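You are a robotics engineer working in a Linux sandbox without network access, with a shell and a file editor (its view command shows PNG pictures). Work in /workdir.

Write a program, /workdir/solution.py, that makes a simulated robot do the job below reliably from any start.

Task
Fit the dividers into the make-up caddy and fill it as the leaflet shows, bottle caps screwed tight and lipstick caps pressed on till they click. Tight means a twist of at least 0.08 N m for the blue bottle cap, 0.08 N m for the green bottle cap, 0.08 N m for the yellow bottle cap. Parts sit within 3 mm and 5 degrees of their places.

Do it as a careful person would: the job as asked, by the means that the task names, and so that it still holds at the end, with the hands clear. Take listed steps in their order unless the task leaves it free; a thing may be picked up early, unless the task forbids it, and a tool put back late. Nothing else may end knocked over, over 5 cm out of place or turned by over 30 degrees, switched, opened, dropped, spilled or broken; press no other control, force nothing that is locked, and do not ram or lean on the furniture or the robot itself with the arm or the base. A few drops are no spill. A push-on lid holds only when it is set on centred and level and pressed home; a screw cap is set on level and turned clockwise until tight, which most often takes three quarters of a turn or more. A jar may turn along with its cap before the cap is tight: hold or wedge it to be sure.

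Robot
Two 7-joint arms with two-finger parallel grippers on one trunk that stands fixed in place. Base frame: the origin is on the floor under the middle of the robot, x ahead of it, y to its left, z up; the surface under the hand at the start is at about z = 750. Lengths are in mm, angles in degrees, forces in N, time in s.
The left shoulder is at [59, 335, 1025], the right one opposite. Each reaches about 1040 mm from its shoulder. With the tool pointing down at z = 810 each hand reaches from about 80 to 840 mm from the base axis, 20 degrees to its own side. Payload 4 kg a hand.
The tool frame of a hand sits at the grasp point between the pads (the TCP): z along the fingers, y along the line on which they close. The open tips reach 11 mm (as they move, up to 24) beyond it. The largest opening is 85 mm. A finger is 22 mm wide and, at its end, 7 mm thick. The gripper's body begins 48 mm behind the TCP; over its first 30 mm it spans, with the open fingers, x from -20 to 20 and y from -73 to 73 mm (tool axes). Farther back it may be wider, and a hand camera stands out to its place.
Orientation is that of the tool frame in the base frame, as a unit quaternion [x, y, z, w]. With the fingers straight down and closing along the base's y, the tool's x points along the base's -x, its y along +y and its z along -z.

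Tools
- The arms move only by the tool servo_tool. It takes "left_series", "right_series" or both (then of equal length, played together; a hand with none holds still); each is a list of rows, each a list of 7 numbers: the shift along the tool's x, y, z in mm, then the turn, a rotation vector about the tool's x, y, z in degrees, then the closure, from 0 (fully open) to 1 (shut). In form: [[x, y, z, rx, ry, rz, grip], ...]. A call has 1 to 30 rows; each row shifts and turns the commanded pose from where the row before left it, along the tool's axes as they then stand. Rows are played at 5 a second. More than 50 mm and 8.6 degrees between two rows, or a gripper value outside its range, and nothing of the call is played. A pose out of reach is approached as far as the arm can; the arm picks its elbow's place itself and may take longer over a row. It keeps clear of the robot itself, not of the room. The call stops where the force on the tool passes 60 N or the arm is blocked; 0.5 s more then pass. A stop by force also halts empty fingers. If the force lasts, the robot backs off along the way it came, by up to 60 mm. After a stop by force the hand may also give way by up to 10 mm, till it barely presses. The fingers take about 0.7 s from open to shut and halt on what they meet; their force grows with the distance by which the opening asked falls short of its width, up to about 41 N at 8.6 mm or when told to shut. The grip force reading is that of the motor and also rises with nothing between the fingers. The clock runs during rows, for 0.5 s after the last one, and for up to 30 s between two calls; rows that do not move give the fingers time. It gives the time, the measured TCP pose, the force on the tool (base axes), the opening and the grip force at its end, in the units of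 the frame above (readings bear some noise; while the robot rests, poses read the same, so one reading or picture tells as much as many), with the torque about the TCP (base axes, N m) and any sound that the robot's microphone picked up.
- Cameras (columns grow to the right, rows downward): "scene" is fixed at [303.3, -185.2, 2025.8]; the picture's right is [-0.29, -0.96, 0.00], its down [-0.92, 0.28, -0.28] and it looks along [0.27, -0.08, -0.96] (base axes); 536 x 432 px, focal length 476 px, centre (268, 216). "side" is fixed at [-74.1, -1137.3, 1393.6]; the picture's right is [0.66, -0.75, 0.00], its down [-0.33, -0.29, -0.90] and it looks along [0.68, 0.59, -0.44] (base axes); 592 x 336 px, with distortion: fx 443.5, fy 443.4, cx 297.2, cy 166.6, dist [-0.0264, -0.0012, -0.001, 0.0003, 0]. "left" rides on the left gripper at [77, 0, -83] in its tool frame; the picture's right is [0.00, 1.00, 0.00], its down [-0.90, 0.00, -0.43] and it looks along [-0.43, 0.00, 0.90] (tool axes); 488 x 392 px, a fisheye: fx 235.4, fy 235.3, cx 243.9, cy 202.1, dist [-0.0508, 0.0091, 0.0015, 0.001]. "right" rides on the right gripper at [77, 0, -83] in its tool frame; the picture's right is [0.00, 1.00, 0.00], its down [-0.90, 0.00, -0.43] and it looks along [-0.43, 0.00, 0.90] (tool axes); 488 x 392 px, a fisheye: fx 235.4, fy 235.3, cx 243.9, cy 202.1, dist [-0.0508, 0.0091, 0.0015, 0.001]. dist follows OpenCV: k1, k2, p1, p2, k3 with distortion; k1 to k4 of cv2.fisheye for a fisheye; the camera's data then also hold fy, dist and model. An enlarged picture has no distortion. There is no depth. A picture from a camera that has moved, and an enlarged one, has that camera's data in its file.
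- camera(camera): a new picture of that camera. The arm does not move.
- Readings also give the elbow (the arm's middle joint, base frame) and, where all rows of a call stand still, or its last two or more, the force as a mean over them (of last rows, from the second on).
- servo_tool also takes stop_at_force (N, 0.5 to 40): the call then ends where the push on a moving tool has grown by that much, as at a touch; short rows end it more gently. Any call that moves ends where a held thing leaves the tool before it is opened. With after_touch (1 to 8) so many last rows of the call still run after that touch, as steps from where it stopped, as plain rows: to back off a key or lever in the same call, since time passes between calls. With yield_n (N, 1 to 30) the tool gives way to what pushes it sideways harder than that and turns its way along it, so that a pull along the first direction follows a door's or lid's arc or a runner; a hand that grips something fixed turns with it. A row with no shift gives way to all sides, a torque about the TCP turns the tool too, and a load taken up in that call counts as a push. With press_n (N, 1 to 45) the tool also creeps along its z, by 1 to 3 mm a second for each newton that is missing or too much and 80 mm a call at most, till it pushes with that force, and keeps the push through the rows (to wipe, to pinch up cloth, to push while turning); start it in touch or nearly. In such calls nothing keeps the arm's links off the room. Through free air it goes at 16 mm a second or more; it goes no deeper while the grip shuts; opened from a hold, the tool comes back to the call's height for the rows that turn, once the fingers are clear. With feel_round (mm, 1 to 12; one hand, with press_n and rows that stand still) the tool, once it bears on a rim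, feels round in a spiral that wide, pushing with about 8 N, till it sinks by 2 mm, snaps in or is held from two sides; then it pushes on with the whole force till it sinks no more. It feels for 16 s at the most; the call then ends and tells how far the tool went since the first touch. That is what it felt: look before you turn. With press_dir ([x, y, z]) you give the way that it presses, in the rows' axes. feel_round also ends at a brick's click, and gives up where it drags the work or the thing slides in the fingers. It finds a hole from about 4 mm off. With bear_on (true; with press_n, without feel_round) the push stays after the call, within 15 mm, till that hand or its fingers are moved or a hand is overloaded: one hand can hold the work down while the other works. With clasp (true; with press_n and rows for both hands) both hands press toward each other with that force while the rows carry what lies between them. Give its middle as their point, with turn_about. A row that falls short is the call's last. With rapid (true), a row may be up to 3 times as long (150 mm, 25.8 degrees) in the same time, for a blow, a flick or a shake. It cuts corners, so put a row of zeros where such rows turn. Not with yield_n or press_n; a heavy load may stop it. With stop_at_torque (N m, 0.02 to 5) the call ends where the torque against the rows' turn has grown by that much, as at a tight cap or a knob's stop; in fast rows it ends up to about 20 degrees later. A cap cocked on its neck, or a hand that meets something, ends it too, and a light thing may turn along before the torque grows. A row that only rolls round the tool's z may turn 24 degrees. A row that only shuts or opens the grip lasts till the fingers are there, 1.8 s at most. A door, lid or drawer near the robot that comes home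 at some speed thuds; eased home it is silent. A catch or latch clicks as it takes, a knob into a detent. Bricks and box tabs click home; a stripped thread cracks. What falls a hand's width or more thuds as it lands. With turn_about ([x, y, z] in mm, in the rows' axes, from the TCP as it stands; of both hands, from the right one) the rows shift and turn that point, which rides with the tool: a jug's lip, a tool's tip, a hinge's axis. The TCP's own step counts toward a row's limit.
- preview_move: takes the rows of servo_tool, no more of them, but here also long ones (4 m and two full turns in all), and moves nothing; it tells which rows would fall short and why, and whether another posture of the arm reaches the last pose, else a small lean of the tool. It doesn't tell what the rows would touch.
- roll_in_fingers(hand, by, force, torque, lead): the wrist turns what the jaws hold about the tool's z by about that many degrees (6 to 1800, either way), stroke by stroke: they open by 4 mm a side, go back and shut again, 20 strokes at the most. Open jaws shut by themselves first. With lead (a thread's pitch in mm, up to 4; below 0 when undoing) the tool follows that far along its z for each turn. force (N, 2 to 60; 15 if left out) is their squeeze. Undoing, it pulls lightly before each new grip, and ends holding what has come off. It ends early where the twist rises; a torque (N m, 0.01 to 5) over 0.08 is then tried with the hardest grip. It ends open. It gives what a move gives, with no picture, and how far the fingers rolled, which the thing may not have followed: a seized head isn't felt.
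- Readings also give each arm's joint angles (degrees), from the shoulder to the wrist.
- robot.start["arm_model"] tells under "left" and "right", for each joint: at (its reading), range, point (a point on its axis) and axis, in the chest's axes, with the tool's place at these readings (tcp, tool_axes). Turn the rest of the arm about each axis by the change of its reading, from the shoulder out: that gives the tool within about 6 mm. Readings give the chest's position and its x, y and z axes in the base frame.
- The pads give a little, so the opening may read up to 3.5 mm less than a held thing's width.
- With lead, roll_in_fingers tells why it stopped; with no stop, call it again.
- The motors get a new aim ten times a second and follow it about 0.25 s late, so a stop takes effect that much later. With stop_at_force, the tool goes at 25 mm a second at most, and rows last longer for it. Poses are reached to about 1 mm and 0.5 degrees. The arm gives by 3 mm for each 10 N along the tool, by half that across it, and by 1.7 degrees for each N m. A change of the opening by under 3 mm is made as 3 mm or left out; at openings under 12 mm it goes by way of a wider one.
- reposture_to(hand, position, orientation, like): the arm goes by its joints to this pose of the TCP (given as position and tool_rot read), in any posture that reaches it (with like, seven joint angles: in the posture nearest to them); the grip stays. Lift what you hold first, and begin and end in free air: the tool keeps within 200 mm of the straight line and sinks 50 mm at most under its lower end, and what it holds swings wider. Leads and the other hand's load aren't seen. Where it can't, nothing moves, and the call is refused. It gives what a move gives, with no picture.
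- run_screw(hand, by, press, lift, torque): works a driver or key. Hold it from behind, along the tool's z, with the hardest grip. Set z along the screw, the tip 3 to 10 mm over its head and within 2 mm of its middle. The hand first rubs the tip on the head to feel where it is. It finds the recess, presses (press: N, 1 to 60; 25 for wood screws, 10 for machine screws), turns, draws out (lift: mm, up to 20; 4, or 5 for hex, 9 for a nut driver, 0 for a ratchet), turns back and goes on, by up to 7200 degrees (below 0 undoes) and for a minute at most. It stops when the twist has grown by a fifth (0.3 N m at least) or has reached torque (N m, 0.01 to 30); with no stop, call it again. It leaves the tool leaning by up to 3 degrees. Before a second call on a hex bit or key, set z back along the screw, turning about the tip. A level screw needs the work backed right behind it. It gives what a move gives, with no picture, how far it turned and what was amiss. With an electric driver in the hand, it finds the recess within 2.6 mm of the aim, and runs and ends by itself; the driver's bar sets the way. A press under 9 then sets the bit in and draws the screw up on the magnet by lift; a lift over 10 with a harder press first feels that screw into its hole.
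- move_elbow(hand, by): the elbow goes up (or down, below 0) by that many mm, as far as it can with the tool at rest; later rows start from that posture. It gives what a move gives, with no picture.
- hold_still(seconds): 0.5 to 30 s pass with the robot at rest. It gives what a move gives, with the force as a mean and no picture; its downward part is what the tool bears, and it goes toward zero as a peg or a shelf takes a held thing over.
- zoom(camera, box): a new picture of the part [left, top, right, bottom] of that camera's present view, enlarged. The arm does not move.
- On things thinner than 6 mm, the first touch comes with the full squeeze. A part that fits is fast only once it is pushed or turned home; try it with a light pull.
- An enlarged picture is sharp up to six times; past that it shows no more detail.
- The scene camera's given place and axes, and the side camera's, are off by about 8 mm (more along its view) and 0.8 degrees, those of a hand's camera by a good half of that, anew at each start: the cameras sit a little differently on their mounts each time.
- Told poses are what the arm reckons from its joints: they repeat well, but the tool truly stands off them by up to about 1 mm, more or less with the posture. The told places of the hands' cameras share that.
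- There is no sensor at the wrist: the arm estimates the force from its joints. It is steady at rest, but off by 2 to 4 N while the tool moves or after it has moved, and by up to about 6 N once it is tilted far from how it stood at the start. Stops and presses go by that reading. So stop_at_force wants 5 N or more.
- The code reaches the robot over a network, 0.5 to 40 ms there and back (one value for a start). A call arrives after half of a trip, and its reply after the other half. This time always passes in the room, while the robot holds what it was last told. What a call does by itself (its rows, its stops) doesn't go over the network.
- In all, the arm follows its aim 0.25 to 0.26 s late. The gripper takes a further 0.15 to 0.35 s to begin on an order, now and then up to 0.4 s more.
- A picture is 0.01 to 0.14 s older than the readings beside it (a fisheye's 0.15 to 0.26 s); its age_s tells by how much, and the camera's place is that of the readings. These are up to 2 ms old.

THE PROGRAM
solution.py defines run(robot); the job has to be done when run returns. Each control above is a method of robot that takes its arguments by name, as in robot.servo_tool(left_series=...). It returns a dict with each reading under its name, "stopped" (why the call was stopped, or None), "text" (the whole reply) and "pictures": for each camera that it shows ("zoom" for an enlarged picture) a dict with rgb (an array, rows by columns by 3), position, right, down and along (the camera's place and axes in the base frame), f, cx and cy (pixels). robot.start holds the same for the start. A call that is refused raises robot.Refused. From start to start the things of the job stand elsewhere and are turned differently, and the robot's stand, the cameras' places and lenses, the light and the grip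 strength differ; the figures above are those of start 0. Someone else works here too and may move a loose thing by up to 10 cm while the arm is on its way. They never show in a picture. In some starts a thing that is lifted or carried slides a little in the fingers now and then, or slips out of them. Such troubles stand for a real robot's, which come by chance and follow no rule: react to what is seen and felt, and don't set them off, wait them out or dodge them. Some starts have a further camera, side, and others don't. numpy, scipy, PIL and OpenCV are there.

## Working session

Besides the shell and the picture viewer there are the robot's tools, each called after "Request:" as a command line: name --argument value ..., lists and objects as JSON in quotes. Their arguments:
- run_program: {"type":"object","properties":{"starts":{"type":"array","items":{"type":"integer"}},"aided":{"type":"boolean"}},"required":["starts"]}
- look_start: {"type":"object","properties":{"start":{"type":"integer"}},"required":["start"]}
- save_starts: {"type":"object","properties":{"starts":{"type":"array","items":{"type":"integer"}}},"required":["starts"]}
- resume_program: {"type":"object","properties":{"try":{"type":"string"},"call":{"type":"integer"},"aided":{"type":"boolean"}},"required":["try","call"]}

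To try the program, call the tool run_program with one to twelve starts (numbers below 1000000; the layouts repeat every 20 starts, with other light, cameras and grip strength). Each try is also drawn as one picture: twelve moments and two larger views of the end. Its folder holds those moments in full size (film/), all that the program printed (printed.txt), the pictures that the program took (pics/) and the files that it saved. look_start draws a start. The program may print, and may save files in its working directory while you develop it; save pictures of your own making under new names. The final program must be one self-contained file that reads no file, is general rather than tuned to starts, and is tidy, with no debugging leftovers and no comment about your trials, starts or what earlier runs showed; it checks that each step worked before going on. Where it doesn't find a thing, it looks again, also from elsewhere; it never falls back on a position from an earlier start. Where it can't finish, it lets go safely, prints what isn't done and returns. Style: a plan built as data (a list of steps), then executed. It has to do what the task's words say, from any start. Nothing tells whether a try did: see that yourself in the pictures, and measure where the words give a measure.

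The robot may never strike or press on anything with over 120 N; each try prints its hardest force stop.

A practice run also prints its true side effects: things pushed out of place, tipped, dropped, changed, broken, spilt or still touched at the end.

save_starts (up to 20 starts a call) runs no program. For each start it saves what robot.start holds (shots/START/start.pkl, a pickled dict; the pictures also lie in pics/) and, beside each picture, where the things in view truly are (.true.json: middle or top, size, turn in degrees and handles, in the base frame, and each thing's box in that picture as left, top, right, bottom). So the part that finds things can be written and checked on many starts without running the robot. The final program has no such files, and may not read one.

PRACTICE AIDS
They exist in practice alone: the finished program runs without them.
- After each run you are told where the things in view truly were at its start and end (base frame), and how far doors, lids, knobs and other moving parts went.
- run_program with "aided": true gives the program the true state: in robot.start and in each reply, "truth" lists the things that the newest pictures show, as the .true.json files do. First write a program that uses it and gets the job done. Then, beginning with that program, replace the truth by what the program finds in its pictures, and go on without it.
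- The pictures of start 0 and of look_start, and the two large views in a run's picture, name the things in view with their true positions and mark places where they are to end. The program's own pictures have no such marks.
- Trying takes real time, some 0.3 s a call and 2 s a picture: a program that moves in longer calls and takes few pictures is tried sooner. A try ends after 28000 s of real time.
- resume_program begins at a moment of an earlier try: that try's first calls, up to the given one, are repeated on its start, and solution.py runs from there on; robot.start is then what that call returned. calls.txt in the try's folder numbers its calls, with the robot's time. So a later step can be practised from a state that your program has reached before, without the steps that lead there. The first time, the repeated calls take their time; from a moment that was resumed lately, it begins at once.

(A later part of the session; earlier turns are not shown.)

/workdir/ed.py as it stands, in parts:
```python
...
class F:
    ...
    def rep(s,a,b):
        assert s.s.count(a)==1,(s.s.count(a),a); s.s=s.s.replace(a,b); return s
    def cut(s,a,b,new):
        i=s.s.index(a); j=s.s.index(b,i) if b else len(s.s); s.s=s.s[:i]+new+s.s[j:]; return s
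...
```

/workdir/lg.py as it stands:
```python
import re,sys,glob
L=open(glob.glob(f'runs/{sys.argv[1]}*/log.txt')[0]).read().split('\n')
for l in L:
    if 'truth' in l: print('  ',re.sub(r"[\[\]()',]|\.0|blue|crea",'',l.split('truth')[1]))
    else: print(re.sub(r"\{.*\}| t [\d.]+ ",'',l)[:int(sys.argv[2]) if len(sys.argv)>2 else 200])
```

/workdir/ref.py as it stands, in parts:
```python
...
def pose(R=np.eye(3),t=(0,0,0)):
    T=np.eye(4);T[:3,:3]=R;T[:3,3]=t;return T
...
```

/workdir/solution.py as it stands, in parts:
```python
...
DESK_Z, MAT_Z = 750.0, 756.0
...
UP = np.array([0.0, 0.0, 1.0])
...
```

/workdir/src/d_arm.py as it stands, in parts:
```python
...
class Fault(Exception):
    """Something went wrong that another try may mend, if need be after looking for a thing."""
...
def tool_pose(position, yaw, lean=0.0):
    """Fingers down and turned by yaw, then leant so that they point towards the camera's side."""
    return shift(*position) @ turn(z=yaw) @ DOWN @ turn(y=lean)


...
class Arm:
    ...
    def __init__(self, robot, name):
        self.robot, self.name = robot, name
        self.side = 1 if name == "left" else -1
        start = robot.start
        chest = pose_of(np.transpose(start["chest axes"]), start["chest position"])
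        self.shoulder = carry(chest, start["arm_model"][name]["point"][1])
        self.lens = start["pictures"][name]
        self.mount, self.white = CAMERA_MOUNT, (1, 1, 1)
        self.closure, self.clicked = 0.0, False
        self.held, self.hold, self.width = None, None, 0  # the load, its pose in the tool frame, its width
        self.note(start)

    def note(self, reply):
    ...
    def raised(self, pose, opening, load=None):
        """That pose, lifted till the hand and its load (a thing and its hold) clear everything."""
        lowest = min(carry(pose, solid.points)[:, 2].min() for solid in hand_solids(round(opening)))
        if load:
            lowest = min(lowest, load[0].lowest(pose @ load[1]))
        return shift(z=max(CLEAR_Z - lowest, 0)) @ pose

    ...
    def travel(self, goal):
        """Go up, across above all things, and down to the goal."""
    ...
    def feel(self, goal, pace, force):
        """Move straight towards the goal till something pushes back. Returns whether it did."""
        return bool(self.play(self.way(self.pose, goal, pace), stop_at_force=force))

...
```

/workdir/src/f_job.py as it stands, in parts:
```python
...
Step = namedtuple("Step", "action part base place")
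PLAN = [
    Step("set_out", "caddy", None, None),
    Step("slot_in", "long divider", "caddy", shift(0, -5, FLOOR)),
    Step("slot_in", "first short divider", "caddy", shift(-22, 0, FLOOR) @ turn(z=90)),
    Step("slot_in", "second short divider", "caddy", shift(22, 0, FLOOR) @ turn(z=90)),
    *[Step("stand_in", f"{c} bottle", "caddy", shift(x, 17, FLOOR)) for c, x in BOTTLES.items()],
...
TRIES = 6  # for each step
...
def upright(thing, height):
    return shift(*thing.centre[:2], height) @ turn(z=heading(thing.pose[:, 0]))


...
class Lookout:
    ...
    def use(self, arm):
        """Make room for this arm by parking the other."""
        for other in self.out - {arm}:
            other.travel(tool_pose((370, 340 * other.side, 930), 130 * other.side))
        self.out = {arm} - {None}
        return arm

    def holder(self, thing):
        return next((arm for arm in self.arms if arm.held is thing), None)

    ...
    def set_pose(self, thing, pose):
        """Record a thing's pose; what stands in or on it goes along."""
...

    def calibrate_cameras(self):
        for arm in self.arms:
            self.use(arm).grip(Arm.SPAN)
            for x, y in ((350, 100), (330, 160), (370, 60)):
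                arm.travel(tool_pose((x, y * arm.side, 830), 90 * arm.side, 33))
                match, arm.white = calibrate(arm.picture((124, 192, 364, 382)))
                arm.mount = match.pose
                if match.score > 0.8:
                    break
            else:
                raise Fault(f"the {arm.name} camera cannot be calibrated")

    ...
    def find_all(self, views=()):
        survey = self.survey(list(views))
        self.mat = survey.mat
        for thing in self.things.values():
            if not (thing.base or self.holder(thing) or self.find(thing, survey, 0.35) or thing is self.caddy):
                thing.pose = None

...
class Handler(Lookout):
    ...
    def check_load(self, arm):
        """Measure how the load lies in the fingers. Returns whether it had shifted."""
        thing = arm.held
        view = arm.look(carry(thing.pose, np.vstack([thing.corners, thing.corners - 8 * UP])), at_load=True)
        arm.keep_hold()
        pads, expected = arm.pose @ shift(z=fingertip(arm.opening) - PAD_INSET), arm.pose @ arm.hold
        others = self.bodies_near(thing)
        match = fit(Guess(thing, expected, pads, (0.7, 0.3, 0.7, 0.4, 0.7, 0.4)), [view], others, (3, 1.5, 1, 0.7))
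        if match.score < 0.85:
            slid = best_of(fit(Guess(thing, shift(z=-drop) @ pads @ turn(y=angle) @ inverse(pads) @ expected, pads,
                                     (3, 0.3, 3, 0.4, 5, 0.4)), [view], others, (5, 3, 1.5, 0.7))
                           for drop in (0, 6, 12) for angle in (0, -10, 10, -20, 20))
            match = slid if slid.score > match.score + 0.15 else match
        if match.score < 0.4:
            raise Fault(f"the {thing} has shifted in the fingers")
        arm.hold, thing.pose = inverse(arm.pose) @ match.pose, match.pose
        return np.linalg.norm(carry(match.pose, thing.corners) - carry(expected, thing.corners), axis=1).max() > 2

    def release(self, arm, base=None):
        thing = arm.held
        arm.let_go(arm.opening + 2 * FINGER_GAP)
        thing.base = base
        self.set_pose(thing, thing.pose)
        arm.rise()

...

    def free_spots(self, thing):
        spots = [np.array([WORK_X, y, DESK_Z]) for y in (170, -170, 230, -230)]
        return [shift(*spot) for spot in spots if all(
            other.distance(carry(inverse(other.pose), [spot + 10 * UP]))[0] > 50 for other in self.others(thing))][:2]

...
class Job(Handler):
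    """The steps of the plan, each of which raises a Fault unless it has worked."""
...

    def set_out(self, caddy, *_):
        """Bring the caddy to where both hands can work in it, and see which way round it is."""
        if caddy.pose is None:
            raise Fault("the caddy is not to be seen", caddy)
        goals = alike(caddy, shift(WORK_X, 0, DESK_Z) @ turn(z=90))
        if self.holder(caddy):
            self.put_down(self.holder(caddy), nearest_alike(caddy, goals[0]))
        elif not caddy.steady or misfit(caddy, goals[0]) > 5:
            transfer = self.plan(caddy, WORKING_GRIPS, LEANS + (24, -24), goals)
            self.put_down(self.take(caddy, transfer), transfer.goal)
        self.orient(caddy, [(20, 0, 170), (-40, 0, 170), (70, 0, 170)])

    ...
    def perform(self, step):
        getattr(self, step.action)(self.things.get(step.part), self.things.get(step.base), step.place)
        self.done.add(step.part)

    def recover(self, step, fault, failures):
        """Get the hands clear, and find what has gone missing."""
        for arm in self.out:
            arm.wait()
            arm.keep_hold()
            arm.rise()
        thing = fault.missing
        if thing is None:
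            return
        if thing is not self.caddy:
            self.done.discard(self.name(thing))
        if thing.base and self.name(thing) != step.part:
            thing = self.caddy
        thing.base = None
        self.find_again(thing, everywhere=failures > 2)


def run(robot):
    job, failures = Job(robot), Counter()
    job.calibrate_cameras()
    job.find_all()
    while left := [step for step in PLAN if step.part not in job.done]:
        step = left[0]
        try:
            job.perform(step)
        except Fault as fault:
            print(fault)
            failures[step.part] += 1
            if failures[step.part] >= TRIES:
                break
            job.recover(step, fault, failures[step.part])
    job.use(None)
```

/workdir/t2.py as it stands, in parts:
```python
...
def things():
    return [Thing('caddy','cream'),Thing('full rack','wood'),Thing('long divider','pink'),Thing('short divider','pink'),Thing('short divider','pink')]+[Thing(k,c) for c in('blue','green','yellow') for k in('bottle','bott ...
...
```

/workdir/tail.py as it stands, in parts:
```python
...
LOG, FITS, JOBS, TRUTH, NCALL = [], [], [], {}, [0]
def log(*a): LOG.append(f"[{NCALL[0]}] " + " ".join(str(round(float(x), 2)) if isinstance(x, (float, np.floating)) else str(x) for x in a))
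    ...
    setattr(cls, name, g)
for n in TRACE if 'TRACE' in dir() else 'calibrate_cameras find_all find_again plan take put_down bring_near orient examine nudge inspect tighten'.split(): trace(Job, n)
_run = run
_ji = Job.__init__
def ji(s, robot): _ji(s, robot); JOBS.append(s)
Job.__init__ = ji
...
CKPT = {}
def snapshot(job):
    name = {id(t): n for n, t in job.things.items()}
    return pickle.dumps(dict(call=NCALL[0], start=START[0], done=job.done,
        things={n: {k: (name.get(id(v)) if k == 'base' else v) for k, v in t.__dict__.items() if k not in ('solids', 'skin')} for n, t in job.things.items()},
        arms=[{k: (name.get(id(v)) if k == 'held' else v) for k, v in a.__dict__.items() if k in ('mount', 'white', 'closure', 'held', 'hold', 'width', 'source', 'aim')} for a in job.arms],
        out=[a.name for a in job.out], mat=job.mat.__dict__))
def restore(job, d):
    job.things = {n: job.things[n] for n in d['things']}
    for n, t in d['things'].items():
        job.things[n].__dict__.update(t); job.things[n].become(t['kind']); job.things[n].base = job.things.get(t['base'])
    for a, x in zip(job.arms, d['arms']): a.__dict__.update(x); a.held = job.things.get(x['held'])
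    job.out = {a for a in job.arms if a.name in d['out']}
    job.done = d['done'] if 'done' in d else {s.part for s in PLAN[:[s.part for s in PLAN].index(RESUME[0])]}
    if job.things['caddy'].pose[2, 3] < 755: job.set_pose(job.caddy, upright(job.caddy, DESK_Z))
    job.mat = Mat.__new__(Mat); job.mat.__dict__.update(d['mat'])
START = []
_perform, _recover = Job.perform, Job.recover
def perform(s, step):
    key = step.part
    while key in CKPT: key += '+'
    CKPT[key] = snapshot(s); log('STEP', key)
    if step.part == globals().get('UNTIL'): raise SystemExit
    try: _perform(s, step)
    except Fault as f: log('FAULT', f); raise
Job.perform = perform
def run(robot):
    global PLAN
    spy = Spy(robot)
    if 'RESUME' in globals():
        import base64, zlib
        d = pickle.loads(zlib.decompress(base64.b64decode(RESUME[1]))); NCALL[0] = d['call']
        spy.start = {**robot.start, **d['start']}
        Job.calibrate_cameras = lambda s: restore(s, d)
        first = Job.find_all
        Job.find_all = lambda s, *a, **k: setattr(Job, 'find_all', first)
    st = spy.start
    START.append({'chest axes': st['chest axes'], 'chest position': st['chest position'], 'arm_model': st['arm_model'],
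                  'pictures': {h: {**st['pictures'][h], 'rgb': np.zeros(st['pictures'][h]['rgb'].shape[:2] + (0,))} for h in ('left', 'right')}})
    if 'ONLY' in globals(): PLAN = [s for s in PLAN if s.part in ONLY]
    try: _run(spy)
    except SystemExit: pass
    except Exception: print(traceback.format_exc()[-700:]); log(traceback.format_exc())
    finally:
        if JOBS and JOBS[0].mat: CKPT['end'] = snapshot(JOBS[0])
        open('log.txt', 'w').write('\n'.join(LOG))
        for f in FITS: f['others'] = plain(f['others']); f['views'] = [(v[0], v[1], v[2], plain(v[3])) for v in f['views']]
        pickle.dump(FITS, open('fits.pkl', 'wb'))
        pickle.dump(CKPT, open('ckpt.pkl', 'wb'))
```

```bash
cd /workdir && cat src/a_geometry.py src/b_vision.py src/c_search.py
```

```text
"""Fit out and fill the make-up caddy with a two-armed robot.

The hand cameras are calibrated on the robot's own fingers. Things are found by colour and
measured by fitting their outlines in several pictures. PLAN lists the steps; each is carried
out, checked with the cameras and, if need be, tried again. Units: mm, degrees, N, N m.
"""
import functools
import itertools
import re
from collections import Counter, namedtuple

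import cv2
import numpy as np
from numpy.lib.stride_tricks import sliding_window_view
from scipy.ndimage import gaussian_filter1d
from scipy.spatial.transform import Rotation

DESK_Z, MAT_Z = 750.0, 756.0
GROOVES = (-48, 0, 48)  # along the rack
UP = np.array([0.0, 0.0, 1.0])


# ------------------------------------------------------------------ poses (4 x 4 matrices)

def pose_of(rotation=np.eye(3), position=(0, 0, 0)):
    pose = np.eye(4)
    pose[:3, :3], pose[:3, 3] = rotation, position
    return pose


def shift(x=0.0, y=0.0, z=0.0):
    return pose_of(position=(x, y, z))


def turn(x=0.0, y=0.0, z=0.0):
    return pose_of(Rotation.from_rotvec([x, y, z], degrees=True).as_matrix())


def inverse(pose):
    return pose_of(pose[:3, :3].T, -pose[:3, :3].T @ pose[:3, 3])


def carry(pose, points):
    return np.asarray(points, float) @ pose[:3, :3].T + pose[:3, 3]


def rotation_vector(pose):
    return Rotation.from_matrix(pose[:3, :3]).as_rotvec(degrees=True)


def unit(vectors):
    return vectors / (np.linalg.norm(vectors, axis=-1, keepdims=True) + 1e-12)


def heading(vector):
    return np.degrees(np.arctan2(vector[1], vector[0]))


def level(angle):
    return np.array([np.cos(np.radians(angle)), np.sin(np.radians(angle)), 0.0])


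def angle_between(a, b):
    return np.degrees(np.arccos(np.clip(unit(a) @ unit(b), -1, 1)))


def wrap(angle, period=360):
    return (angle + period / 2) % period - period / 2


# ------------------------------------------------------------------ shapes

class Solid:
    """A convex piece of one colour: a block with rounded corners and edges, or a cylinder."""

    FACES = unit(np.array([level(a) for a in range(0, 360, 45)] + [UP, -UP]))
    SPACING = 2.0

    def __init__(self, colour, size, heights, corner=0.0, fillet=0.0, at=(0, 0), clear_above=-np.inf, on_edge=False):
        if np.isscalar(size):
            size, corner = (size, size), size / 2
        self.colour, self.clear_above = colour, clear_above
        self.axes = [0, 2, 1] if on_edge else [0, 1, 2]
        arc = np.linspace(0, np.pi / 2, 9 if corner else 2)
        bend = np.linspace(0, np.pi / 2, 4 if fillet else 1)
        corner = max(corner, fillet)
        points = []
        for sx, sy, b in itertools.product((1, -1), (1, -1), bend):
            radius, rise = corner - fillet * (1 - np.cos(b)), fillet * (1 - np.sin(b))
            x = at[0] + sx * (size[0] / 2 - corner + radius * np.cos(arc))
            y = at[1] + sy * (size[1] / 2 - corner + radius * np.sin(arc))
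            for z in (heights[0] + rise, heights[1] - rise):
                points.append(np.c_[x, y, np.full(len(arc), z)])
        self.points = np.unique(np.vstack(points).round(4), axis=0)[:, self.axes]
        self.middle = np.array([at[0], at[1], np.mean(heights)])[self.axes]
        self.half, self.corner = np.array([*size, heights[1] - heights[0]]) / 2, corner
        self.limits = (self.points @ self.FACES.T).max(0)

    def outline(self, eye):
        """Points along the silhouette as seen from eye, and its outward normals there."""
        rays = self.points - eye
        ahead = unit(self.middle - eye)
        across = unit(np.cross(ahead, np.eye(3)[np.argmin(abs(ahead))]))
        flat = rays @ np.c_[across, np.cross(ahead, across)] / np.maximum(rays @ ahead, 1)[:, None]
        ring = self.points[cv2.convexHull(flat.astype(np.float32), returnPoints=False).ravel()]
        sides = np.roll(ring, -1, 0) - ring
        normals = np.cross(sides, unit(ring - eye))
        lengths = np.linalg.norm(normals, axis=1)
        normals = unit(normals) * np.sign(np.sum(normals * (ring - self.middle), 1))[:, None]
        ends = np.cumsum(lengths)
        marks = np.arange(self.SPACING / 2, ends[-1], self.SPACING)
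        k = np.searchsorted(ends, marks)
        points = ring[k] + sides[k] * (1 - (ends[k] - marks) / lengths[k])[:, None]
        clear = points[:, 2] > self.clear_above
        return points[clear], normals[k][clear]

    def distance(self, points):
        """Distance of points from the surface, below zero inside."""
        beyond = abs(points - self.middle)[:, self.axes] - self.half
        flat = beyond[:, :2] + self.corner
        side = np.linalg.norm(flat.clip(0), axis=1) + flat.max(1).clip(max=0) - self.corner
        both = np.c_[side, beyond[:, 2]]
        return np.linalg.norm(both.clip(0), axis=1) + both.max(1).clip(max=0)


def blocked(solids, pose, eye, points, reach=0.995):
    """Whether the rays from eye meet any of these pieces within reach times the way to the points."""
    if not solids:
        return np.zeros(len(points), bool)
    faces = Solid.FACES @ pose[:3, :3].T
    rate = (faces @ (points - eye).T + 1e-9)[:, None]
    room = np.array([solid.limits for solid in solids]) - faces @ (eye - pose[:3, 3])
    when = room.T[:, :, None] / rate
    enter, leave = np.where(rate < 0, when, 0).max(0), np.where(rate > 0, when, reach).min(0)
    return np.any(enter < leave.clip(max=reach), 0)


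class FingerEdges:
    """Straight edges of the open gripper that its camera sees against the desk (tool frame)."""

    colour = "black"
    # from, to, outward, number of samples; the other finger is the mirror image
    EDGES = [((6, 42.66, 11), (-6, 42.66, 11), (0, -1, 0), 10),
             ((-11, 42.66, 5), (-11, 42.66, -24.5), (0, -1, 0), 16),
             ((-11, 43.66, -26.47), (-11, 46.16, -26.47), (0, 0, -1), 4),
             ((9.82, 44.16, 9.17), (9.82, 47.66, 9.17), (0, 0, 1), 4),
             ((10.01, 8.9, -48.45), (10.01, 16, -48.45), (0, 0, 1), 8),
             ((10.01, 1.98, -50.05), (10.01, 6.72, -48.77), (0, 0, 1), 6)]
    FINE_EDGES = [((11, 44.25, 5), (11, 44.25, -24.5), (0, 1, 0), 12),
                  ((11, 44.96, -26.47), (11, 48.16, -26.47), (0, 0, 1), 4)]

    def __init__(self, fine):
        rows = [np.array([point, np.subtract(b, a), out]) * [1, side, 1]
                for side in (1, -1) for a, b, out, n in self.EDGES + self.FINE_EDGES * fine
                for point in np.linspace(a, b, n)]
        self.points, self.along, self.outward = np.array(rows).transpose(1, 0, 2)

    def outline(self, eye):
        normals = unit(np.cross(self.along, self.points - eye))
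        return self.points, normals * np.sign(np.sum(normals * self.outward, 1))[:, None]


def fingertip(opening):
    """How far the fingertips reach beyond the TCP."""
    return np.sqrt(57.49 ** 2 - (37 - (85.4 - opening) / 2) ** 2) - 33


@functools.cache
def hand_solids(opening):
    """The gripper, its camera and the wrist in the tool frame; the camera comes last."""
    tip, inner = fingertip(opening), opening / 2
    solids = [Solid("black", (40, 76), (-80, -48.5)), Solid("black", 92, (-310, -80)),
              Solid("black", (28, 50), (-125, -80), at=(-44, 0))]
    for side in (1, -1):
        solids += [Solid("black", (22, 7), (tip - 5.5, tip), at=(0, side * (inner + 3.5))),
                   Solid("black", (22, 13), (tip - 37.5, tip - 5.5), at=(0, side * (inner + 6.5))),
                   Solid("black", (36, 30), (tip - 60, tip - 37.5), at=(0, side * (inner + 15))),
                   Solid("black", (40, 34), (-100, tip - 60), at=(0, side * (max(inner, 20) + 17)))]
    return solids + [Solid("black", (62, 46), (-190, -75), at=(76, 0))]


def solids_of(kind, colour):
    """The pieces of a thing. Its origin is the middle of its foot."""
    if kind == "caddy":
        wall = dict(heights=(0, 38), fillet=2, clear_above=35.5)
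        return ([Solid(colour, (128, 5), at=(0, y), **wall) for y in (-39.5, 39.5)]
                + [Solid(colour, (5, 74), at=(x, 0), **wall) for x in (-66.5, 66.5)])
    return {"rack": lambda: [Solid(colour, (142, 58), (0, 16), fillet=1)],
            "full rack": lambda: solids_of("rack", colour) + [
                Solid("pink", (4, 73), (6, 42), at=(x, 0)) for x in GROOVES],
            "long divider": lambda: [Solid(colour, (127, 36), (-2, 2), corner=3, at=(0, 18), on_edge=True)],
            "short divider": lambda: [Solid(colour, (73, 36), (-2, 2), corner=3, at=(0, 18), on_edge=True)],
            "bottle": lambda: [Solid(colour, (33, 33), (0, 62), corner=4, fillet=4), Solid(colour, 14.5, (62, 73))],
            "bottle cap": lambda: [Solid(colour, 26, (0, 20), fillet=1)],
            "closed bottle": lambda: solids_of("bottle", colour)[:1] + [Solid(colour, 26, (62, 82), fillet=1)],
            "lipstick": lambda: [Solid(colour, 23.2, (0, 43), fillet=1), Solid("gold", 17.2, (43.5, 56)),
                                 Solid(colour, 12.3, (50, 71), fillet=6.1)],
            "lipstick cap": lambda: [Solid(colour, 23, (0, 35), fillet=1)],
            "closed lipstick": lambda: [Solid(colour, 23.1, (0, 77), fillet=1)]}[kind]()


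class Thing:
    """A thing of the job and what is known of it."""

    def __init__(self, kind, colour, solids=None):
        self.colour = colour
        self.become(kind, solids)
        self.pose, self.steady = None, False  # steady: it stands upright on level ground
        self.base, self.place = None, None  # what it has been put in or on, and its pose in that thing's frame

    def become(self, kind, solids=None):
        self.kind, self.solids = kind, solids or solids_of(kind, self.colour)
        points = np.vstack([solid.points for solid in self.solids])
        self.size = np.ptp(points, axis=0)
        self.middle = np.array([0, 0, self.size[2] / 2])
        self.corners = np.array(list(itertools.product(*zip(points.min(0), points.max(0)))))
        self.__dict__.pop("skin", None)

    def __str__(self):
        return f"{self.colour} {self.kind}"

    @property
    def centre(self):
        return carry(self.pose, self.middle)

    @property
    def tilt(self):
        return angle_between(self.pose[:3, 2], UP)

    def body(self, pose=None):
        return self.solids, self.pose if pose is None else pose

    def labelled(self, local):
        """Which points, in its own frame, lie at the height of its white labels."""
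        return (abs(local[:, 2] - 45) < 11) & self.kind.endswith("bottle")

    def distance(self, local):
        return np.min([solid.distance(local) for solid in self.solids], 0)

    def skin(self):
        """Points all over its surface, in its own frame."""
        axes = [np.linspace(a, b, int((b - a) / 2.5) + 2) for a, b in zip(self.corners[0], self.corners[-1])]
        points = np.stack(np.meshgrid(*axes), -1).reshape(-1, 3)
        return points[abs(self.distance(points) + 1) < 1.5]

    def lowest(self, pose):
        return min(carry(pose, solid.points)[:, 2].min() for solid in self.solids)


# ------------------------------------------------------------------ pictures

# hue and saturation, with the desk taken as white
COLOURS = {"pink": (-9, 0.28), "wood": (30, 0.5), "red": (-2, 0.76), "gold": (39, 0.72),
           "purple": (299, 0.55), "green": (137, 0.35), "yellow": (49, 0.6), "cream": (35, 0.04),
           "mat": (158, 0.22), "blue": (212, 0.51), "orange": (18, 0.74)}
CAMERA_MOUNT = shift(77, 0, -83) @ turn(y=-25.5) @ turn(z=90)


def chroma(hue, saturation):
    """Colour as a point in a plane, where the warm-cool axis of the light counts for less."""
    angle = np.radians(hue - 35)
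    return np.stack([0.6 * saturation * np.cos(angle), saturation * np.sin(angle)], -1)


@functools.cache
def colour_table(colour, lenient):
    """From 0 to 1: how surely a pixel has that colour, by its shares of red and of green.
    The lenient table goes on falling away from the colour, so it also ranks tinted pixels."""
    red, green = (np.mgrid[:200, :200] + 0.5) / 200
    hsv = cv2.cvtColor(np.float32(np.dstack([red, green, (1 - red - green).clip(0)])), cv2.COLOR_RGB2HSV)
    seen = chroma(hsv[..., 0], hsv[..., 1])
    away = {name: np.linalg.norm(seen - chroma(*typical), axis=-1) for name, typical in COLOURS.items()}
    own = away.pop(colour)
    lead = np.min(list(away.values()), 0).clip(max=0.22) - own
    return np.float32(np.clip(0.5 + lead / 0.06, 0, 1) - lenient * own / 0.12)


def likeness(rgb, colour, lenient=False):
    red, green, blue = np.moveaxis(rgb, -1, 0)
    total = red + green + blue + 1e-4
    table, lit = colour_table(colour, lenient), np.clip(total / 0.12 - 1.5, 0, 1)
    return lit * table[np.int32(199.9 * red / total), np.int32(199.9 * green / total)] + (1 - lit) * table[66, 66]


def camera_pose(picture):
    axes = np.array([picture["right"], picture["down"], picture["along"]]).T
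    return pose_of(Rotation.from_matrix(axes).as_matrix(), picture["position"])


def pixels_of(lens, points):
    """Where points, given in a camera's frame, appear in its picture."""
    if lens.get("model") != "fisheye":
        flat = points[..., :2] / np.maximum(points[..., 2:], 1e-3)
    else:
        angle = np.arctan2(np.linalg.norm(points[..., :2], axis=-1), points[..., 2]).clip(max=1.5)
        bent = angle * (1 + sum(k * angle ** (2 * i + 2) for i, k in enumerate(lens["dist"])))
        flat = unit(points[..., :2]) * bent[..., None]
    return flat * [lens["f"], lens.get("fy", lens["f"])] + [lens["cx"], lens["cy"]]


class View:
    """A white-balanced picture, its camera's pose and the pieces of the robot that may be in it."""

    def __init__(self, picture, pose, white, hands=()):
        self.lens, self.pose, self.hands = picture, pose, list(hands)
        self.rgb = cv2.GaussianBlur(picture["rgb"].astype(np.float32) / np.float32(white), (0, 0), 0.6)
        self.eye, self.wide, self.maps = pose[:3, 3], picture.get("model") == "fisheye", {}

    def pixels(self, points):
        return pixels_of(self.lens, carry(inverse(self.pose), points))

    def sample(self, image, points):
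        """Values of an image of this view at a two-dimensional array of points in the room."""
        at = (self.pixels(points) - 0.5).clip(-9, 9999).astype(np.float32)
        return cv2.remap(image, at[..., 0], at[..., 1], cv2.INTER_LINEAR, borderMode=cv2.BORDER_REPLICATE)

    def colour_map(self, colour):
        if colour not in self.maps:
            self.maps[colour] = likeness(self.rgb, colour)
        return self.maps[colour]

    def shows(self, points, bodies=()):
        """Which points lie in the picture, with neither the robot nor these bodies in front."""
        at = self.pixels(points)
        seen = np.all((at > 4) & (at < np.array(self.rgb.shape[1::-1]) - 4), 1)
        if self.wide:
            seen &= np.linalg.norm(at - [self.lens["cx"], self.lens["cy"]], axis=1) < self.lens["f"]
        for solids, pose in self.hands + list(bodies):
            seen[seen] = ~blocked(solids, pose, self.eye, points[seen])
< truncated lines 331-346 >
...se (-1.5, 0, 1.5)
        rgb = np.mean([self.sample(self.rgb, lines + k * beside) for k in spread], 0)
        slope = gaussian_filter1d(rgb, 1.5, axis=1, order=1)[:, margin:-margin]
        smooth = gaussian_filter1d(rgb, 1.5, axis=1)
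        if colour == "black":
            strength = slope.mean(2)
        elif colour == "cream":
            strength = -slope.mean(2) * (likeness(smooth, colour)[:, :-2 * margin] > 0.3)
        else:
            like = likeness(smooth, colour, lenient=not self.wide)
            ends = like[:, :-2 * margin] - like[:, 2 * margin:] > 0.4
            strength = np.linalg.norm(slope, axis=2) * np.maximum(ends, 0.25 * labelled[:, None])
        offsets = offsets[margin:-margin]
        best = np.argmax(strength * (1 - 0.5 * (offsets / offsets[-1]) ** 2), 1)
        inner = best.clip(1, len(offsets) - 2)
        before, peak, after = (strength[np.arange(len(best)), inner + k] for k in (-1, 0, 1))
        fine = np.clip(0.5 * (before - after) / np.minimum(before - 2 * peak + after, -1e-9), -1, 1)
        return np.where((peak > 0.007) & (inner == best), offsets[inner] + fine * step, np.nan)


# ------------------------------------------------------------------ fitting outlines

# A thing, its expected pose, and how far (x, y, z in mm, then degrees) it may be off in a frame.
Guess = namedtuple("Guess", "thing pose frame spread")
Match = namedtuple("Match", "pose score")
SLIDING = (5, 5, 0.01, 0.01, 0.01, 8)


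def resting(thing, pose=None, spread=SLIDING):
    pose = thing.pose if pose is None else pose
    return Guess(thing, pose, shift(*carry(pose, thing.middle)), spread)


def visible_outline(view, solid, pose, bodies):
    """The part of a piece's silhouette that stands out in a view, in the base frame."""
    points, normals = solid.outline(carry(inverse(pose), view.eye))
    points, normals = carry(pose, points), normals @ pose[:3, :3].T
    bodies = [([other for other in solids if other is not solid], place) for solids, place in bodies]
    beside = points + normals * 0.8
    keep = view.shows(points, bodies) & view.shows(beside)
    for solids, place in bodies:
        keep &= ~blocked([other for other in solids if other.colour == solid.colour], place, view.eye, beside, 9)
    return points[keep], normals[keep]


def fit(guess, views, others=(), reaches=(6, 3, 1.5, 1)):
    """Move the guessed thing till its outline lies on the edges in all views.

    Each view's edges may be biased, and each but the first may be slightly out of place.
    The match's score is the share of the outline that an edge confirms."""
    thing, frame = guess.thing, guess.frame
    spread = np.concatenate([guess.spread] + [[0.5 if k else 0.01] * 3 + [0.3] for k in range(len(views))])
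    state, pose = np.zeros(len(spread)), guess.pose
    for reach in (*reaches, reaches[-1]):
        rows, gaps, grains = [np.zeros((0, len(state)))], [[]], [[]]
        for at, view in zip(range(6, len(state), 4), views):
            bodies = [(solids, shift(*state[at:at + 3]) @ place) for solids, place in (thing.body(pose), *others)]
            for solid in thing.solids:
                points, normals = visible_outline(view, solid, bodies[0][1], bodies)
                if len(points) < 3:
                    continue
                grain, labelled = view.grain(points), thing.labelled(carry(inverse(pose), points))
                row = np.zeros((len(points), len(state)))
                row[:, :3] = normals @ frame[:3, :3]
                row[:, 3:6] = np.radians(np.cross(points - carry(frame, state[:3]), normals)) @ frame[:3, :3]
                row[:, at:at + 3], row[:, at + 3] = normals, grain
                rows.append(row)
                grains.append(grain)
                gaps.append(view.edges(points, normals, reach, solid.colour, labelled) - state[at + 3] * grain)
        rows, gaps, grains = np.vstack(rows), np.concatenate(gaps), np.concatenate(grains)
        score = np.sum(abs(gaps) < 0.4 + 0.6 * grains) / max(len(gaps), 15 * len(views))
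        found = np.isfinite(gaps)
        rows, gaps, noise = rows[found], gaps[found], np.maximum(0.7 * grains[found], reach / 4)
        change = np.zeros(len(state))
        for _ in range(5):
            weighted = rows.T / (noise ** 2 + (gaps - rows @ change) ** 2) / 2
            change = np.linalg.solve(weighted @ rows + np.diag(spread ** -2.0), weighted @ gaps - state / spread ** 2)
        state += change
        pose = frame @ shift(*state[:3]) @ turn(*state[3:6]) @ inverse(frame) @ guess.pose
    return Match(pose, score)


def best_of(matches):
    return max(matches, key=lambda match: match.score, default=Match(None, 0))


def calibrate(picture):
    """From a close-up of the open fingers over the desk: the camera's true pose in the tool
    frame with its score, and the desk's colour."""
    white = np.median(picture["rgb"][20:200, 150:340].reshape(-1, 3), 0)
    view = View(picture, CAMERA_MOUNT, white)
    coarse, fine = (Thing("fingers", "black", [FingerEdges(f)]) for f in (False, True))
    spread, matches = (4, 4, 8, 0.6, 0.6, 0.6), []
    for depth in (0, -8, 8):
        start = CAMERA_MOUNT @ shift(z=depth) @ inverse(CAMERA_MOUNT)
        rough = fit(Guess(coarse, start, CAMERA_MOUNT, spread), [view], reaches=(11, 7, 4, 2, 1))
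        matches.append(fit(Guess(fine, rough.pose, CAMERA_MOUNT, spread), [view], reaches=(0.8, 0.5, 0.3)))
    best = best_of(matches)
    return Match(inverse(best.pose) @ CAMERA_MOUNT, best.score), white


def right_way_round(thing, views, others):
    """Of the poses that share a thing's outline, the one whose ribs or slots show; None if unclear."""
    across = np.linspace(-4.5, 4.5, 25)
    if thing.kind == "caddy":
        lines = [[(x, y - 7, z) for y in across] for x in (-62.5, 62.5) for z in (12, 18, 24, 30)]
    elif thing.kind == "short divider":
        lines = [[(x - 5, 0, z) for x in across] for z in (13.5, 15, 16.5)]
    else:
        lines = [[(x + slot, 0, z) for x in across] for slot in (-22, 22) for z in (24, 28, 32)]
    flips = [np.eye(4)] + [turn(z=180)] * (thing.kind != "long divider")
    if thing.tilt > 45:
        flips += [flip @ shift(*thing.middle) @ turn(x=180) @ shift(*-thing.middle) for flip in flips]
    contrasts = []
    for flip in flips:
        points, seen = carry(thing.pose @ flip, lines), []
        for view in views:
            clear = view.shows(points.reshape(-1, 3), others).reshape(points.shape[:2]).all(1)
            light = np.log(view.sample(view.rgb, points)[..., 0] + 0.05)
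            seen += list((light - np.linspace(light[:, 0], light[:, -1], len(across)).T).std(1)[clear])
        contrasts.append(np.mean(seen) if seen else np.nan)
    ranked = np.sort([0.01] + contrasts)
    return thing.pose @ flips[np.argmax(contrasts)] if ranked[-1] > 1.6 * ranked[-2] else None


# ------------------------------------------------------------------ searching the desk

class Mat:
    """The rectangle of the mat."""

    def __init__(self, corners):
        (x, y), size, angle = cv2.minAreaRect(np.float32(corners))
        if abs(wrap(angle, 180)) > 45:
            size, angle = size[::-1], angle + 90
        self.pose, self.half = shift(x, y, MAT_Z) @ turn(z=wrap(angle, 180)), np.array(size) / 2

    def overhang(self, points):
        """How far points lie beyond the far or side edges, where the furnishings stand."""
        local = carry(inverse(self.pose), points)
        beyond = np.maximum(local[..., 0] - self.half[0], abs(local[..., 1]) - self.half[1])
        return np.minimum(beyond, local[..., 0] + self.half[0]).clip(0)

    def margin(self, point):
        """How far a point lies inside the edge, below zero off the mat."""
        return np.min(self.half - abs(carry(inverse(self.pose), point)[:2]))

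    def support(self, point):
        return MAT_Z if self.margin(point) > 0 else DESK_Z


class Survey:
    """Several wide views laid over each other in level slices above the desk."""

    CELL = 3.0
    GRID = np.stack(np.meshgrid(np.arange(240, 960, CELL), np.arange(-600, 552, CELL), indexing="ij"), -1)
    HEIGHTS = np.array([755.0, 765.0, 775.0, 785.0, 795.0, 808.0, 821.0])

    def __init__(self, views, mat=None):
        self.views, self.slices, self.votes = views, {}, {}
        self.mat = mat or self.find_mat()

    def overlay(self, images, z):
        """The mean of one image a view in the plane at z; near and steep views count most."""
        if z not in self.slices:
            points = np.dstack([self.GRID, np.full(self.GRID.shape[:2], z)])
            self.slices[z] = []
            for view in self.views:
                coarse = points[1::3, 1::3]
                away = np.linalg.norm(coarse - view.eye, axis=2)
                weight = view.shows(coarse.reshape(-1, 3)).reshape(away.shape) * (200 / away) ** 3
                at = (view.pixels(points) - 0.5).clip(-9, 9999).astype(np.float32)
                self.slices[z].append((at, cv2.resize(weight.astype(np.float32), points.shape[1::-1])))
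        total = sum(cv2.remap(image, at, None, cv2.INTER_LINEAR) * weight
                    for image, (at, weight) in zip(images, self.slices[z]))
        return total / (0.01 + sum(weight for _, weight in self.slices[z]))

    def vote(self, colour, z):
        if (colour, z) not in self.votes:
            self.votes[colour, z] = self.overlay([view.colour_map(colour) for view in self.views], z)
        return self.votes[colour, z]

    def find_mat(self):
        mask = cv2.morphologyEx(np.uint8(self.vote("mat", self.HEIGHTS[0]) > 0.45), cv2.MORPH_OPEN, np.ones((5, 5)))
        count, labels, stats, _ = cv2.connectedComponentsWithStats(mask)
        if count < 2 or stats[1:, 4].max() * self.CELL ** 2 < 50000:
            return None
        return Mat(self.GRID[labels == 1 + np.argmax(stats[1:, 4])])

    def windows(self, image, cells, thing, z):
        """For each cell the square of an image round it that can hold the thing, as a row;
        and the points of such a square at the origin."""
        count = int(np.linalg.norm(thing.size) / 2 / self.CELL) + 4
        x, y = np.mgrid[-count:count + 1, -count:count + 1] * self.CELL
        rows = sliding_window_view(np.pad(np.float32(image), count), x.shape)[cells].reshape(-1, x.size)
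        return rows, np.c_[x.ravel(), y.ravel(), np.full(x.size, z)]

    @staticmethod
    def peaks(scores, places, poses, count):
        """The best few distinct poses from a table of scores by place and by orientation."""
        least, found = max(0.05, 0.4 * scores.max(initial=0)), []
        while len(found) < count and scores.max(initial=0) > least:
            i, k = np.unravel_index(np.argmax(scores), scores.shape)
            found.append(shift(*places[i]) @ poses[k])
            alike = [np.linalg.norm(rotation_vector(inverse(poses[k]) @ pose)) < 50 for pose in poses]
            scores[np.ix_(np.linalg.norm(places - places[i], axis=1) < 30, alike)] = 0
        return found

    def blobs(self, thing, attitude, foot, yaws):
        """Likely poses of a thing in one attitude: its colour fills the inside, but not a shell."""
        rest = attitude @ shift(*-thing.middle)
        poses = [turn(z=yaw) @ shift(z=foot - thing.lowest(rest)) @ rest for yaw in yaws]
        strongest = np.max([self.vote(thing.solids[-1].colour, z) for z in self.HEIGHTS], 0)
        cells = cv2.dilate(np.float32(strongest), np.ones((7, 7))) > 0.55
        cells &= self.mat.overhang(np.dstack([self.GRID, strongest])) < 130
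        scores, volume = 0, 1e-6
        for z in self.HEIGHTS:
            votes = sum(self.vote(colour, z) for colour in {solid.colour for solid in thing.solids})
            rows, points = self.windows(votes, cells, thing, z)
            local = np.vstack([carry(inverse(pose), points) for pose in poses])
            depth = thing.distance(local)
            inside = np.float32((depth < 0) & ~thing.labelled(local)).reshape(len(poses), -1)
            shell = np.float32((depth > 4) & (depth < 9) & (z > foot)).reshape(len(poses), -1)
            scores, volume = scores + rows @ inside.T - 0.8 * (rows * rows * rows) @ shell.T, volume + inside.sum(1)
        return self.peaks(scores / volume, self.GRID[cells], poses, 6)

    def rims(self, caddy):
        """Likely poses of the caddy: its rim is a rectangle of thin bright lines."""
        lights = [np.log(view.rgb.min(2) + 0.1) for view in self.views]
        ridges = [np.tanh(8 * (light - cv2.GaussianBlur(light, (0, 0), 3))) for light in lights]
        x, y = np.mgrid[-28:29, -28:29] * self.CELL
        points, found = np.c_[x.ravel(), y.ravel(), np.full(x.size, 30)], []
        for foot in (DESK_Z, MAT_Z):
            ridge, scores = self.overlay(ridges, foot + 36), []
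            poses = [shift(z=foot) @ turn(z=yaw) for yaw in range(0, 180, 4)]
            for pose in poses:
                walls = [np.float32(s.distance(points @ pose[:3, :3]) < 0).reshape(x.shape) for s in caddy.solids]
                sides = [cv2.filter2D(ridge, -1, wall / wall.sum()).ravel() for wall in walls]
                scores.append(np.mean(sides, 0) + np.min(sides, 0))
            found += self.peaks(np.transpose(scores), self.GRID.reshape(-1, 2), poses, 2)
        return found

    def candidates(self, thing, known):
        if thing.kind == "caddy":
            return self.rims(thing)
        if "rack" in thing.kind:
            return self.blobs(thing, np.eye(4), MAT_Z, range(0, 180, 6))
        if "divider" in thing.kind:
            grooves = [shift(*rack.centre[:2], MAT_Z + 6) @ turn(z=heading(rack.pose[:, 0])) @ shift(x) @ turn(z=90)
                       for rack in known if rack.kind == "rack" for x in GROOVES]
            return grooves + self.blobs(thing, turn(x=90), DESK_Z + 3, range(0, 180, 10))
        upright = self.blobs(thing, np.eye(4), MAT_Z - 2, range(0, 90, 15) if thing.kind.endswith("bottle") else [0])
        return upright + self.blobs(thing, turn(x=90), DESK_Z + 2, range(0, 180 if "cap" in thing.kind else 360, 15))

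    def find(self, thing, known, likely=()):
        """The best match for a thing that is not inside one of the known things."""
        matches = []
        for pose in [*likely, *self.candidates(thing, known)]:
            centre = carry(pose, thing.middle)
            views = sorted((v for v in self.views if v.shows(centre[None])[0]), key=lambda v: v.grain(centre))[:5]
            if len(views) < 2:
                continue
            near = [other for other in known if np.linalg.norm(other.centre - centre) < 120]
            tilt = 1 if thing.size[0] > 130 else 12
            match = fit(resting(thing, pose, (8, 8, 4, tilt, tilt, 15)), views, [o.body() for o in near], (8, 6, 4, 2))
            centre = carry(match.pose, thing.middle)[None]
            if all(o.distance(carry(inverse(o.pose), centre))[0] > 8 for o in near if o.colour == thing.colour):
                matches.append(match)
        return best_of(matches)
```

```bash
cd /workdir && python3 lg.py 023 220 | awk '/\[727\] STEP/,/\[756\]/' | head -70; python3 lg.py 023 220 | grep -n "examine purple" -A12 | head -30; cat runs/023_start0/printed.txt | head; tail -3 runs/023_start0/calls.txt | cut -c1-200
```

```text
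[727] STEP orange lipstick cap
[727] plan orange lipstick cap cpu 30
[727]   plan -> ('right', 'lean', 0, 'twist', 55, -15)
[727] take orange lipstick cap cpu 30
[728]    r 1 [352.1  -0.1 874.5] F [-1.3 -0.3 -0.5] Mz 0.14 w 35.3 0.1 j7 -55.4 
[729]    r 15 [ 648.  -210.4  825.6] F [-1.4  1.4  2. ] Mz 0.22 w 35.3 0.1 j7 40.4 
[731] fit 151 orange lipstick cap views 1 score 1.0 moved [ 0.9  0.4 -0. ] [-0.  -0.   0.1] at [ 647.8 -211.1  773.5] err [ 0.8 -0.1  0.5] yaw  tilt 0.0 0
[732]    r 2 [ 647.9 -210.4  824.5] F [-1.3  0.8  1.4] Mz 0.25 w 35.3 0.1 j7 40.4 
[733]    r 6 [ 647.6 -211.3  796.3] F [-0.2 -0.5  0.8] Mz 0.2 w 35.3 0.1 j7 39.8 
[734]    r 1 [ 647.6 -211.3  797.4] F [0.9 0.5 1.3] Mz 0.23 w 22.8 40.1 j7 39.8 
[735]    r 5 [ 647.4 -211.4  821.8] F [-1.2  0.7 -1.3] Mz 0.1 w 22.8 40.4 j7 40.4 
[736]    r 18 [ 556.4 -158.   890.8] F [ 1.  -0.5  1.2] Mz 0.13 w 11.9 0.1 j7 22.6 stopped in row 9 (right hand): the held thing left the tool; the commanded pose is now the measured one
[736] FAULT the orange lipstick cap has slipped from the fingers
[738]    r 2 [ 556.3 -157.6  890.3] F [0.  0.7 1.3] Mz 0.23 w 14.9 0.0 j7 22.6 
[738] find_again orange lipstick cap cpu 31
[739]    r 5 [ 449.9 -167.9  877.3] F [ 0.3 -0.4  0.1] Mz 0.22 w 14.9 0.0 j7 8.3 
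[740]    r 1 [ 450.8 -168.   877.3] F [-0.1  0.2  0.6] Mz 0.1 w 85.1 0.0 j7 9.0 
[743]    r 9 [ 564.1 -252.1  865.1] F [-0.6  0.7  1.3] Mz 0.05 w 85.1 0.0 j7 71.0 
[746]    r 8 [ 571.3 -178.4  872.7] F [-1.7  1.5  0.3] Mz 0.14 w 85.1 0.0 j7 26.9 
[748] STEP orange lipstick cap+
[748] examine orange lipstick cap cpu 32
[749]    r 6 [ 594.1 -178.9  866.3] F [-1.2 -0.1  0. ] Mz 0.17 w 85.1 0.1 j7 39.9 
[752]    r 9 [ 567.1 -233.4  866.1] F [0.3 0.9 1. ] Mz 0.35 w 85.1 0.0 j7 50.3 
[754] fit 152 orange lipstick cap views 2 score 1.0 moved [-0.2 -0.   0.1] [ 1.   1.2 -0. ] at [ 618.2 -153.9  767.3] err [0.2 0.1 0.3] yaw  tilt 87.7 88
[754] plan orange lipstick cap cpu 32
[754]   plan -> None
[754] bring_near orange lipstick cap cpu 32
[754] plan orange lipstick cap cpu 32
[754]   plan -> ('right', 'lean', 18, 'twist', 42, 64)
[754] take orange lipstick cap cpu 33
[755]    r 1 [ 566.8 -233.7  865.8] F [-0.5 -0.2 -0.3] Mz 0.36 w 34.6 0.1 j7 50.4 
[756]    r 14 [ 624.  -143.   813.9] F [-1.1 -0.2  0.1] Mz 0.12 w 34.6 0.0 j7 27.9 
742:[800] examine purple lipstick cap cpu 35
743-[801]    r 13 [ 527.7 -396.3  873.8] F [-1.2  0.4  0.5] Mz 0.15 w 35.3 0.1 j7 44.1 
744-[804]    r 11 [ 483.7 -438.4  876.2] F [-1.1  0.6  0.6] Mz 0.25 w 35.3 0.0 j7 77.2 
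745-[806] fit 192 purple lipstick cap views 2 score 0.96 moved [-0.2  0.8 -0.5] [5.8 1.  0.7] at [ 559.5 -380.1  772.1] err [ 0.5 -0.1 -0.9] yaw  tilt 0.02 0
746-[806] plan purple lipstick cap cpu 35
747-[806]   plan -> ('right', 'lean', 0, 'twist', 88, -48)
748-[806] take purple lipstick cap cpu 36
749-[807]    r 1 [ 483.8 -438.3  876.1] F [-1.1  0.6  0.7] Mz 0.26 w 35.3 0.1 j7 77.2 
750-[808]    r 14 [ 559.9 -380.7  823.2] F [-1.9 -0.7  0.8] Mz 0.15 w 35.3 0.0 j7 69.5 
751-[810] fit 193 purple lipstick cap views 1 score 0.92 moved [ 0.  -0.8  0. ] [ 0.  -0.  -1.8] at [ 559.5 -380.9  772.1] err [ 0.5 -0.9 -0.9] yaw  tilt 0.02 0
752-[811]    r 2 [ 559.6 -381.   823. ] F [-0.2  0.4  1.2] Mz 0.12 w 35.3 0.0 j7 67.7 
753-[812]    r 6 [ 559.4 -380.6  795.7] F [-1.   0.3  0.4] Mz -0.03 w 35.3 0.2 j7 67.5 
754-[813]    r 1 [ 559.3 -380.8  795.6] F [-1.5 -0.4  0.5] Mz -0.02 w 22.8 40.5 j7 67.5 
the purple lipstick has slipped from the fingers
the orange lipstick cap has slipped from the fingers
866 1264.2 s hold_still
867 1264.3 s zoom
868 1268.4 s servo_tool
```

```bash
cd /workdir && cat mkr.py mk.sh && python3 - <<'E'
from ed import F
with F('src/f_job.py') as f:
    f.rep('''PLAN = [
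    Step("set_out"''','''PLAN = [
    Step("calibrate_cameras", "the cameras", None, None),
    Step("take_stock", "the desk", None, None),
    Step("set_out"''')
    f.rep('def calibrate_cameras(self):','def calibrate_cameras(self, *_):')
    f.rep('''    def set_out(self, caddy, *_):''','''    def take_stock(self, *_):
        """Find all things; one that is not seen now is looked for again when its turn comes."""
        self.find_all()

    def set_out(self, caddy, *_):''')
    s=f.s if hasattr(f,'s') else None
E
cat ed.py
```

```text
"""mkr.py [RUN 'part'] [-u 'until part'] [-x extra.py]: dev build, resuming at a step"""
import sys,pickle,glob,base64,zlib,subprocess
a=sys.argv[1:];extra=''
def opt(k):
    if k in a:
        i=a.index(k);v=a[i+1];del a[i:i+2];return v
u,x,o,at=opt('-u'),opt('-x'),opt('-o'),opt('-at')
if u: extra+=f'\nUNTIL = {u!r}\n'
if o: extra+=f'\nONLY = {o.split(",")!r}\n'
if a:
    d=glob.glob(f'runs/{a[0]}*/ckpt.pkl')[0];b=pickle.load(open(d,'rb'))[at or a[1]]
    extra+=f'\nRESUME = ({a[1]!r}, {base64.b64encode(zlib.compress(b)).decode()!r})\n'
    print(d.split('/')[1],'call',pickle.loads(b)['call'])
if x: extra+=open(x).read()
subprocess.run(['./mk.sh','tail.py']);open('solution.py','a').write(extra)
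#!/bin/bash
# mk.sh [dev tail]: build main.py from src/, and solution.py from it
cd /workdir && cat src/[a-z]_*.py > main.py && cat main.py $1 > solution.py
"""tiny editing helper"""
class F:
    def __init__(s,p): s.p='/workdir/'+p; s.s=open(s.p).read()
    def rep(s,a,b):
        assert s.s.count(a)==1,(s.s.count(a),a); s.s=s.s.replace(a,b); return s
    def cut(s,a,b,new):
        i=s.s.index(a); j=s.s.index(b,i) if b else len(s.s); s.s=s.s[:i]+new+s.s[j:]; return s
    def __enter__(s): return s
    def __exit__(s,e,*a):
        if e is None: open(s.p,'w').write(s.s)
```

```bash
cd /workdir && python3 - <<'E'
from ed import F
with F('src/f_job.py') as f:
    f.cut('def run(robot):', None, '''def run(robot):
    job, failures, fault = Job(robot), Counter(), None
    while (left := [step for step in PLAN if step.part not in job.done]) and failures[left[0].part] < TRIES:
        step = left[0]
        try:
            if fault is None:
                job.perform(step)
            else:
                job.recover(step, fault, failures[step.part])
            fault = None
        except (Fault, robot.Refused) as error:
            print(f"{step.part}: {error}")
            fault = error
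            failures[step.part] += 1
    for ending in (job.lay_aside, job.park):
        try:
            ending()
        except (Fault, robot.Refused) as error:
            print(error)
    print("Not done: " + ", ".join(step.part for step in left) if left else "The caddy is filled.")
''')
    f.rep('''        thing = fault.missing
        if thing is None:
            return
''','''        thing = getattr(fault, "missing", None)
        if thing is None:
            return
        if self.holder(thing):
            self.lay_aside()
''')
    f.rep('''raise Fault(f"the {thing} has shifted in the fingers")''','''raise Fault(f"the {thing} has shifted in the fingers", thing)''')
    f.rep('''    def free_spots(self, thing):''','''    def lay_aside(self):
        """Let go of whatever is held on the free desk, however it may lie in the fingers."""
        for arm in self.arms:
            if arm.held:
                spot = min(self.free_spots(arm.held), key=lambda spot: np.linalg.norm(spot[:3, 3] - arm.shoulder))
                tool = tool_pose(spot[:3, 3] + 20 * UP, 130 * arm.side)
                self.use(arm).travel(arm.raised(tool, arm.opening, (arm.held, arm.hold)))
                arm.feel(tool, 3, 7)
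                self.release(arm)

    def free_spots(self, thing):''')
    f.rep('''    def holder(self, thing):''','''    def park(self):
        self.use(None)

    def holder(self, thing):''')
with F('src/d_arm.py') as f:
    f.rep('''  # the load, its pose in the tool frame, its width
''','''  # the load, its pose in the tool frame, its width
        self.source, self.aim = None, None  # where the load came from, and its goal in the frame of its base
''')
with F('tail.py') as f:
    f.rep("Job.calibrate_cameras = lambda s: restore(s, d)\n        first = Job.find_all\n        Job.find_all = lambda s, *a, **k: setattr(Job, 'find_all', first)\n", "RESTORE.append(d)\n")
    f.rep("def ji(s, robot): _ji(s, robot); JOBS.append(s)","RESTORE = []\ndef ji(s, robot):\n    _ji(s, robot); JOBS.append(s)\n    if RESTORE: restore(s, RESTORE[0]); s.done |= {'the cameras', 'the desk'}")
    f.rep("    CKPT[key] = snapshot(s); log('STEP', key)","    if s.mat: CKPT[key] = snapshot(s)\n    log('STEP', key)")
    f.rep("""    except Fault as f: log('FAULT', f); raise
Job.perform = perform""","""    except Exception as f: log('FAULT', f); raise
Job.perform = perform
def recover(s, *a):
    try: _recover(s, *a)
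    except Exception as f: log('FAULT in recover', f); raise
Job.recover = recover""")
    f.rep("    if job.things['caddy'].pose[2, 3] < 755: job.set_pose(job.caddy, upright(job.caddy, DESK_Z))\n","")
    f.rep("inspect tighten'","inspect tighten lay_aside'")
    f.rep("if s.part in ONLY]","if s.part in ONLY + ['the cameras', 'the desk']]")
E
python3 mkr.py && python3 -m py_compile solution.py
```

```text
(no output)
```

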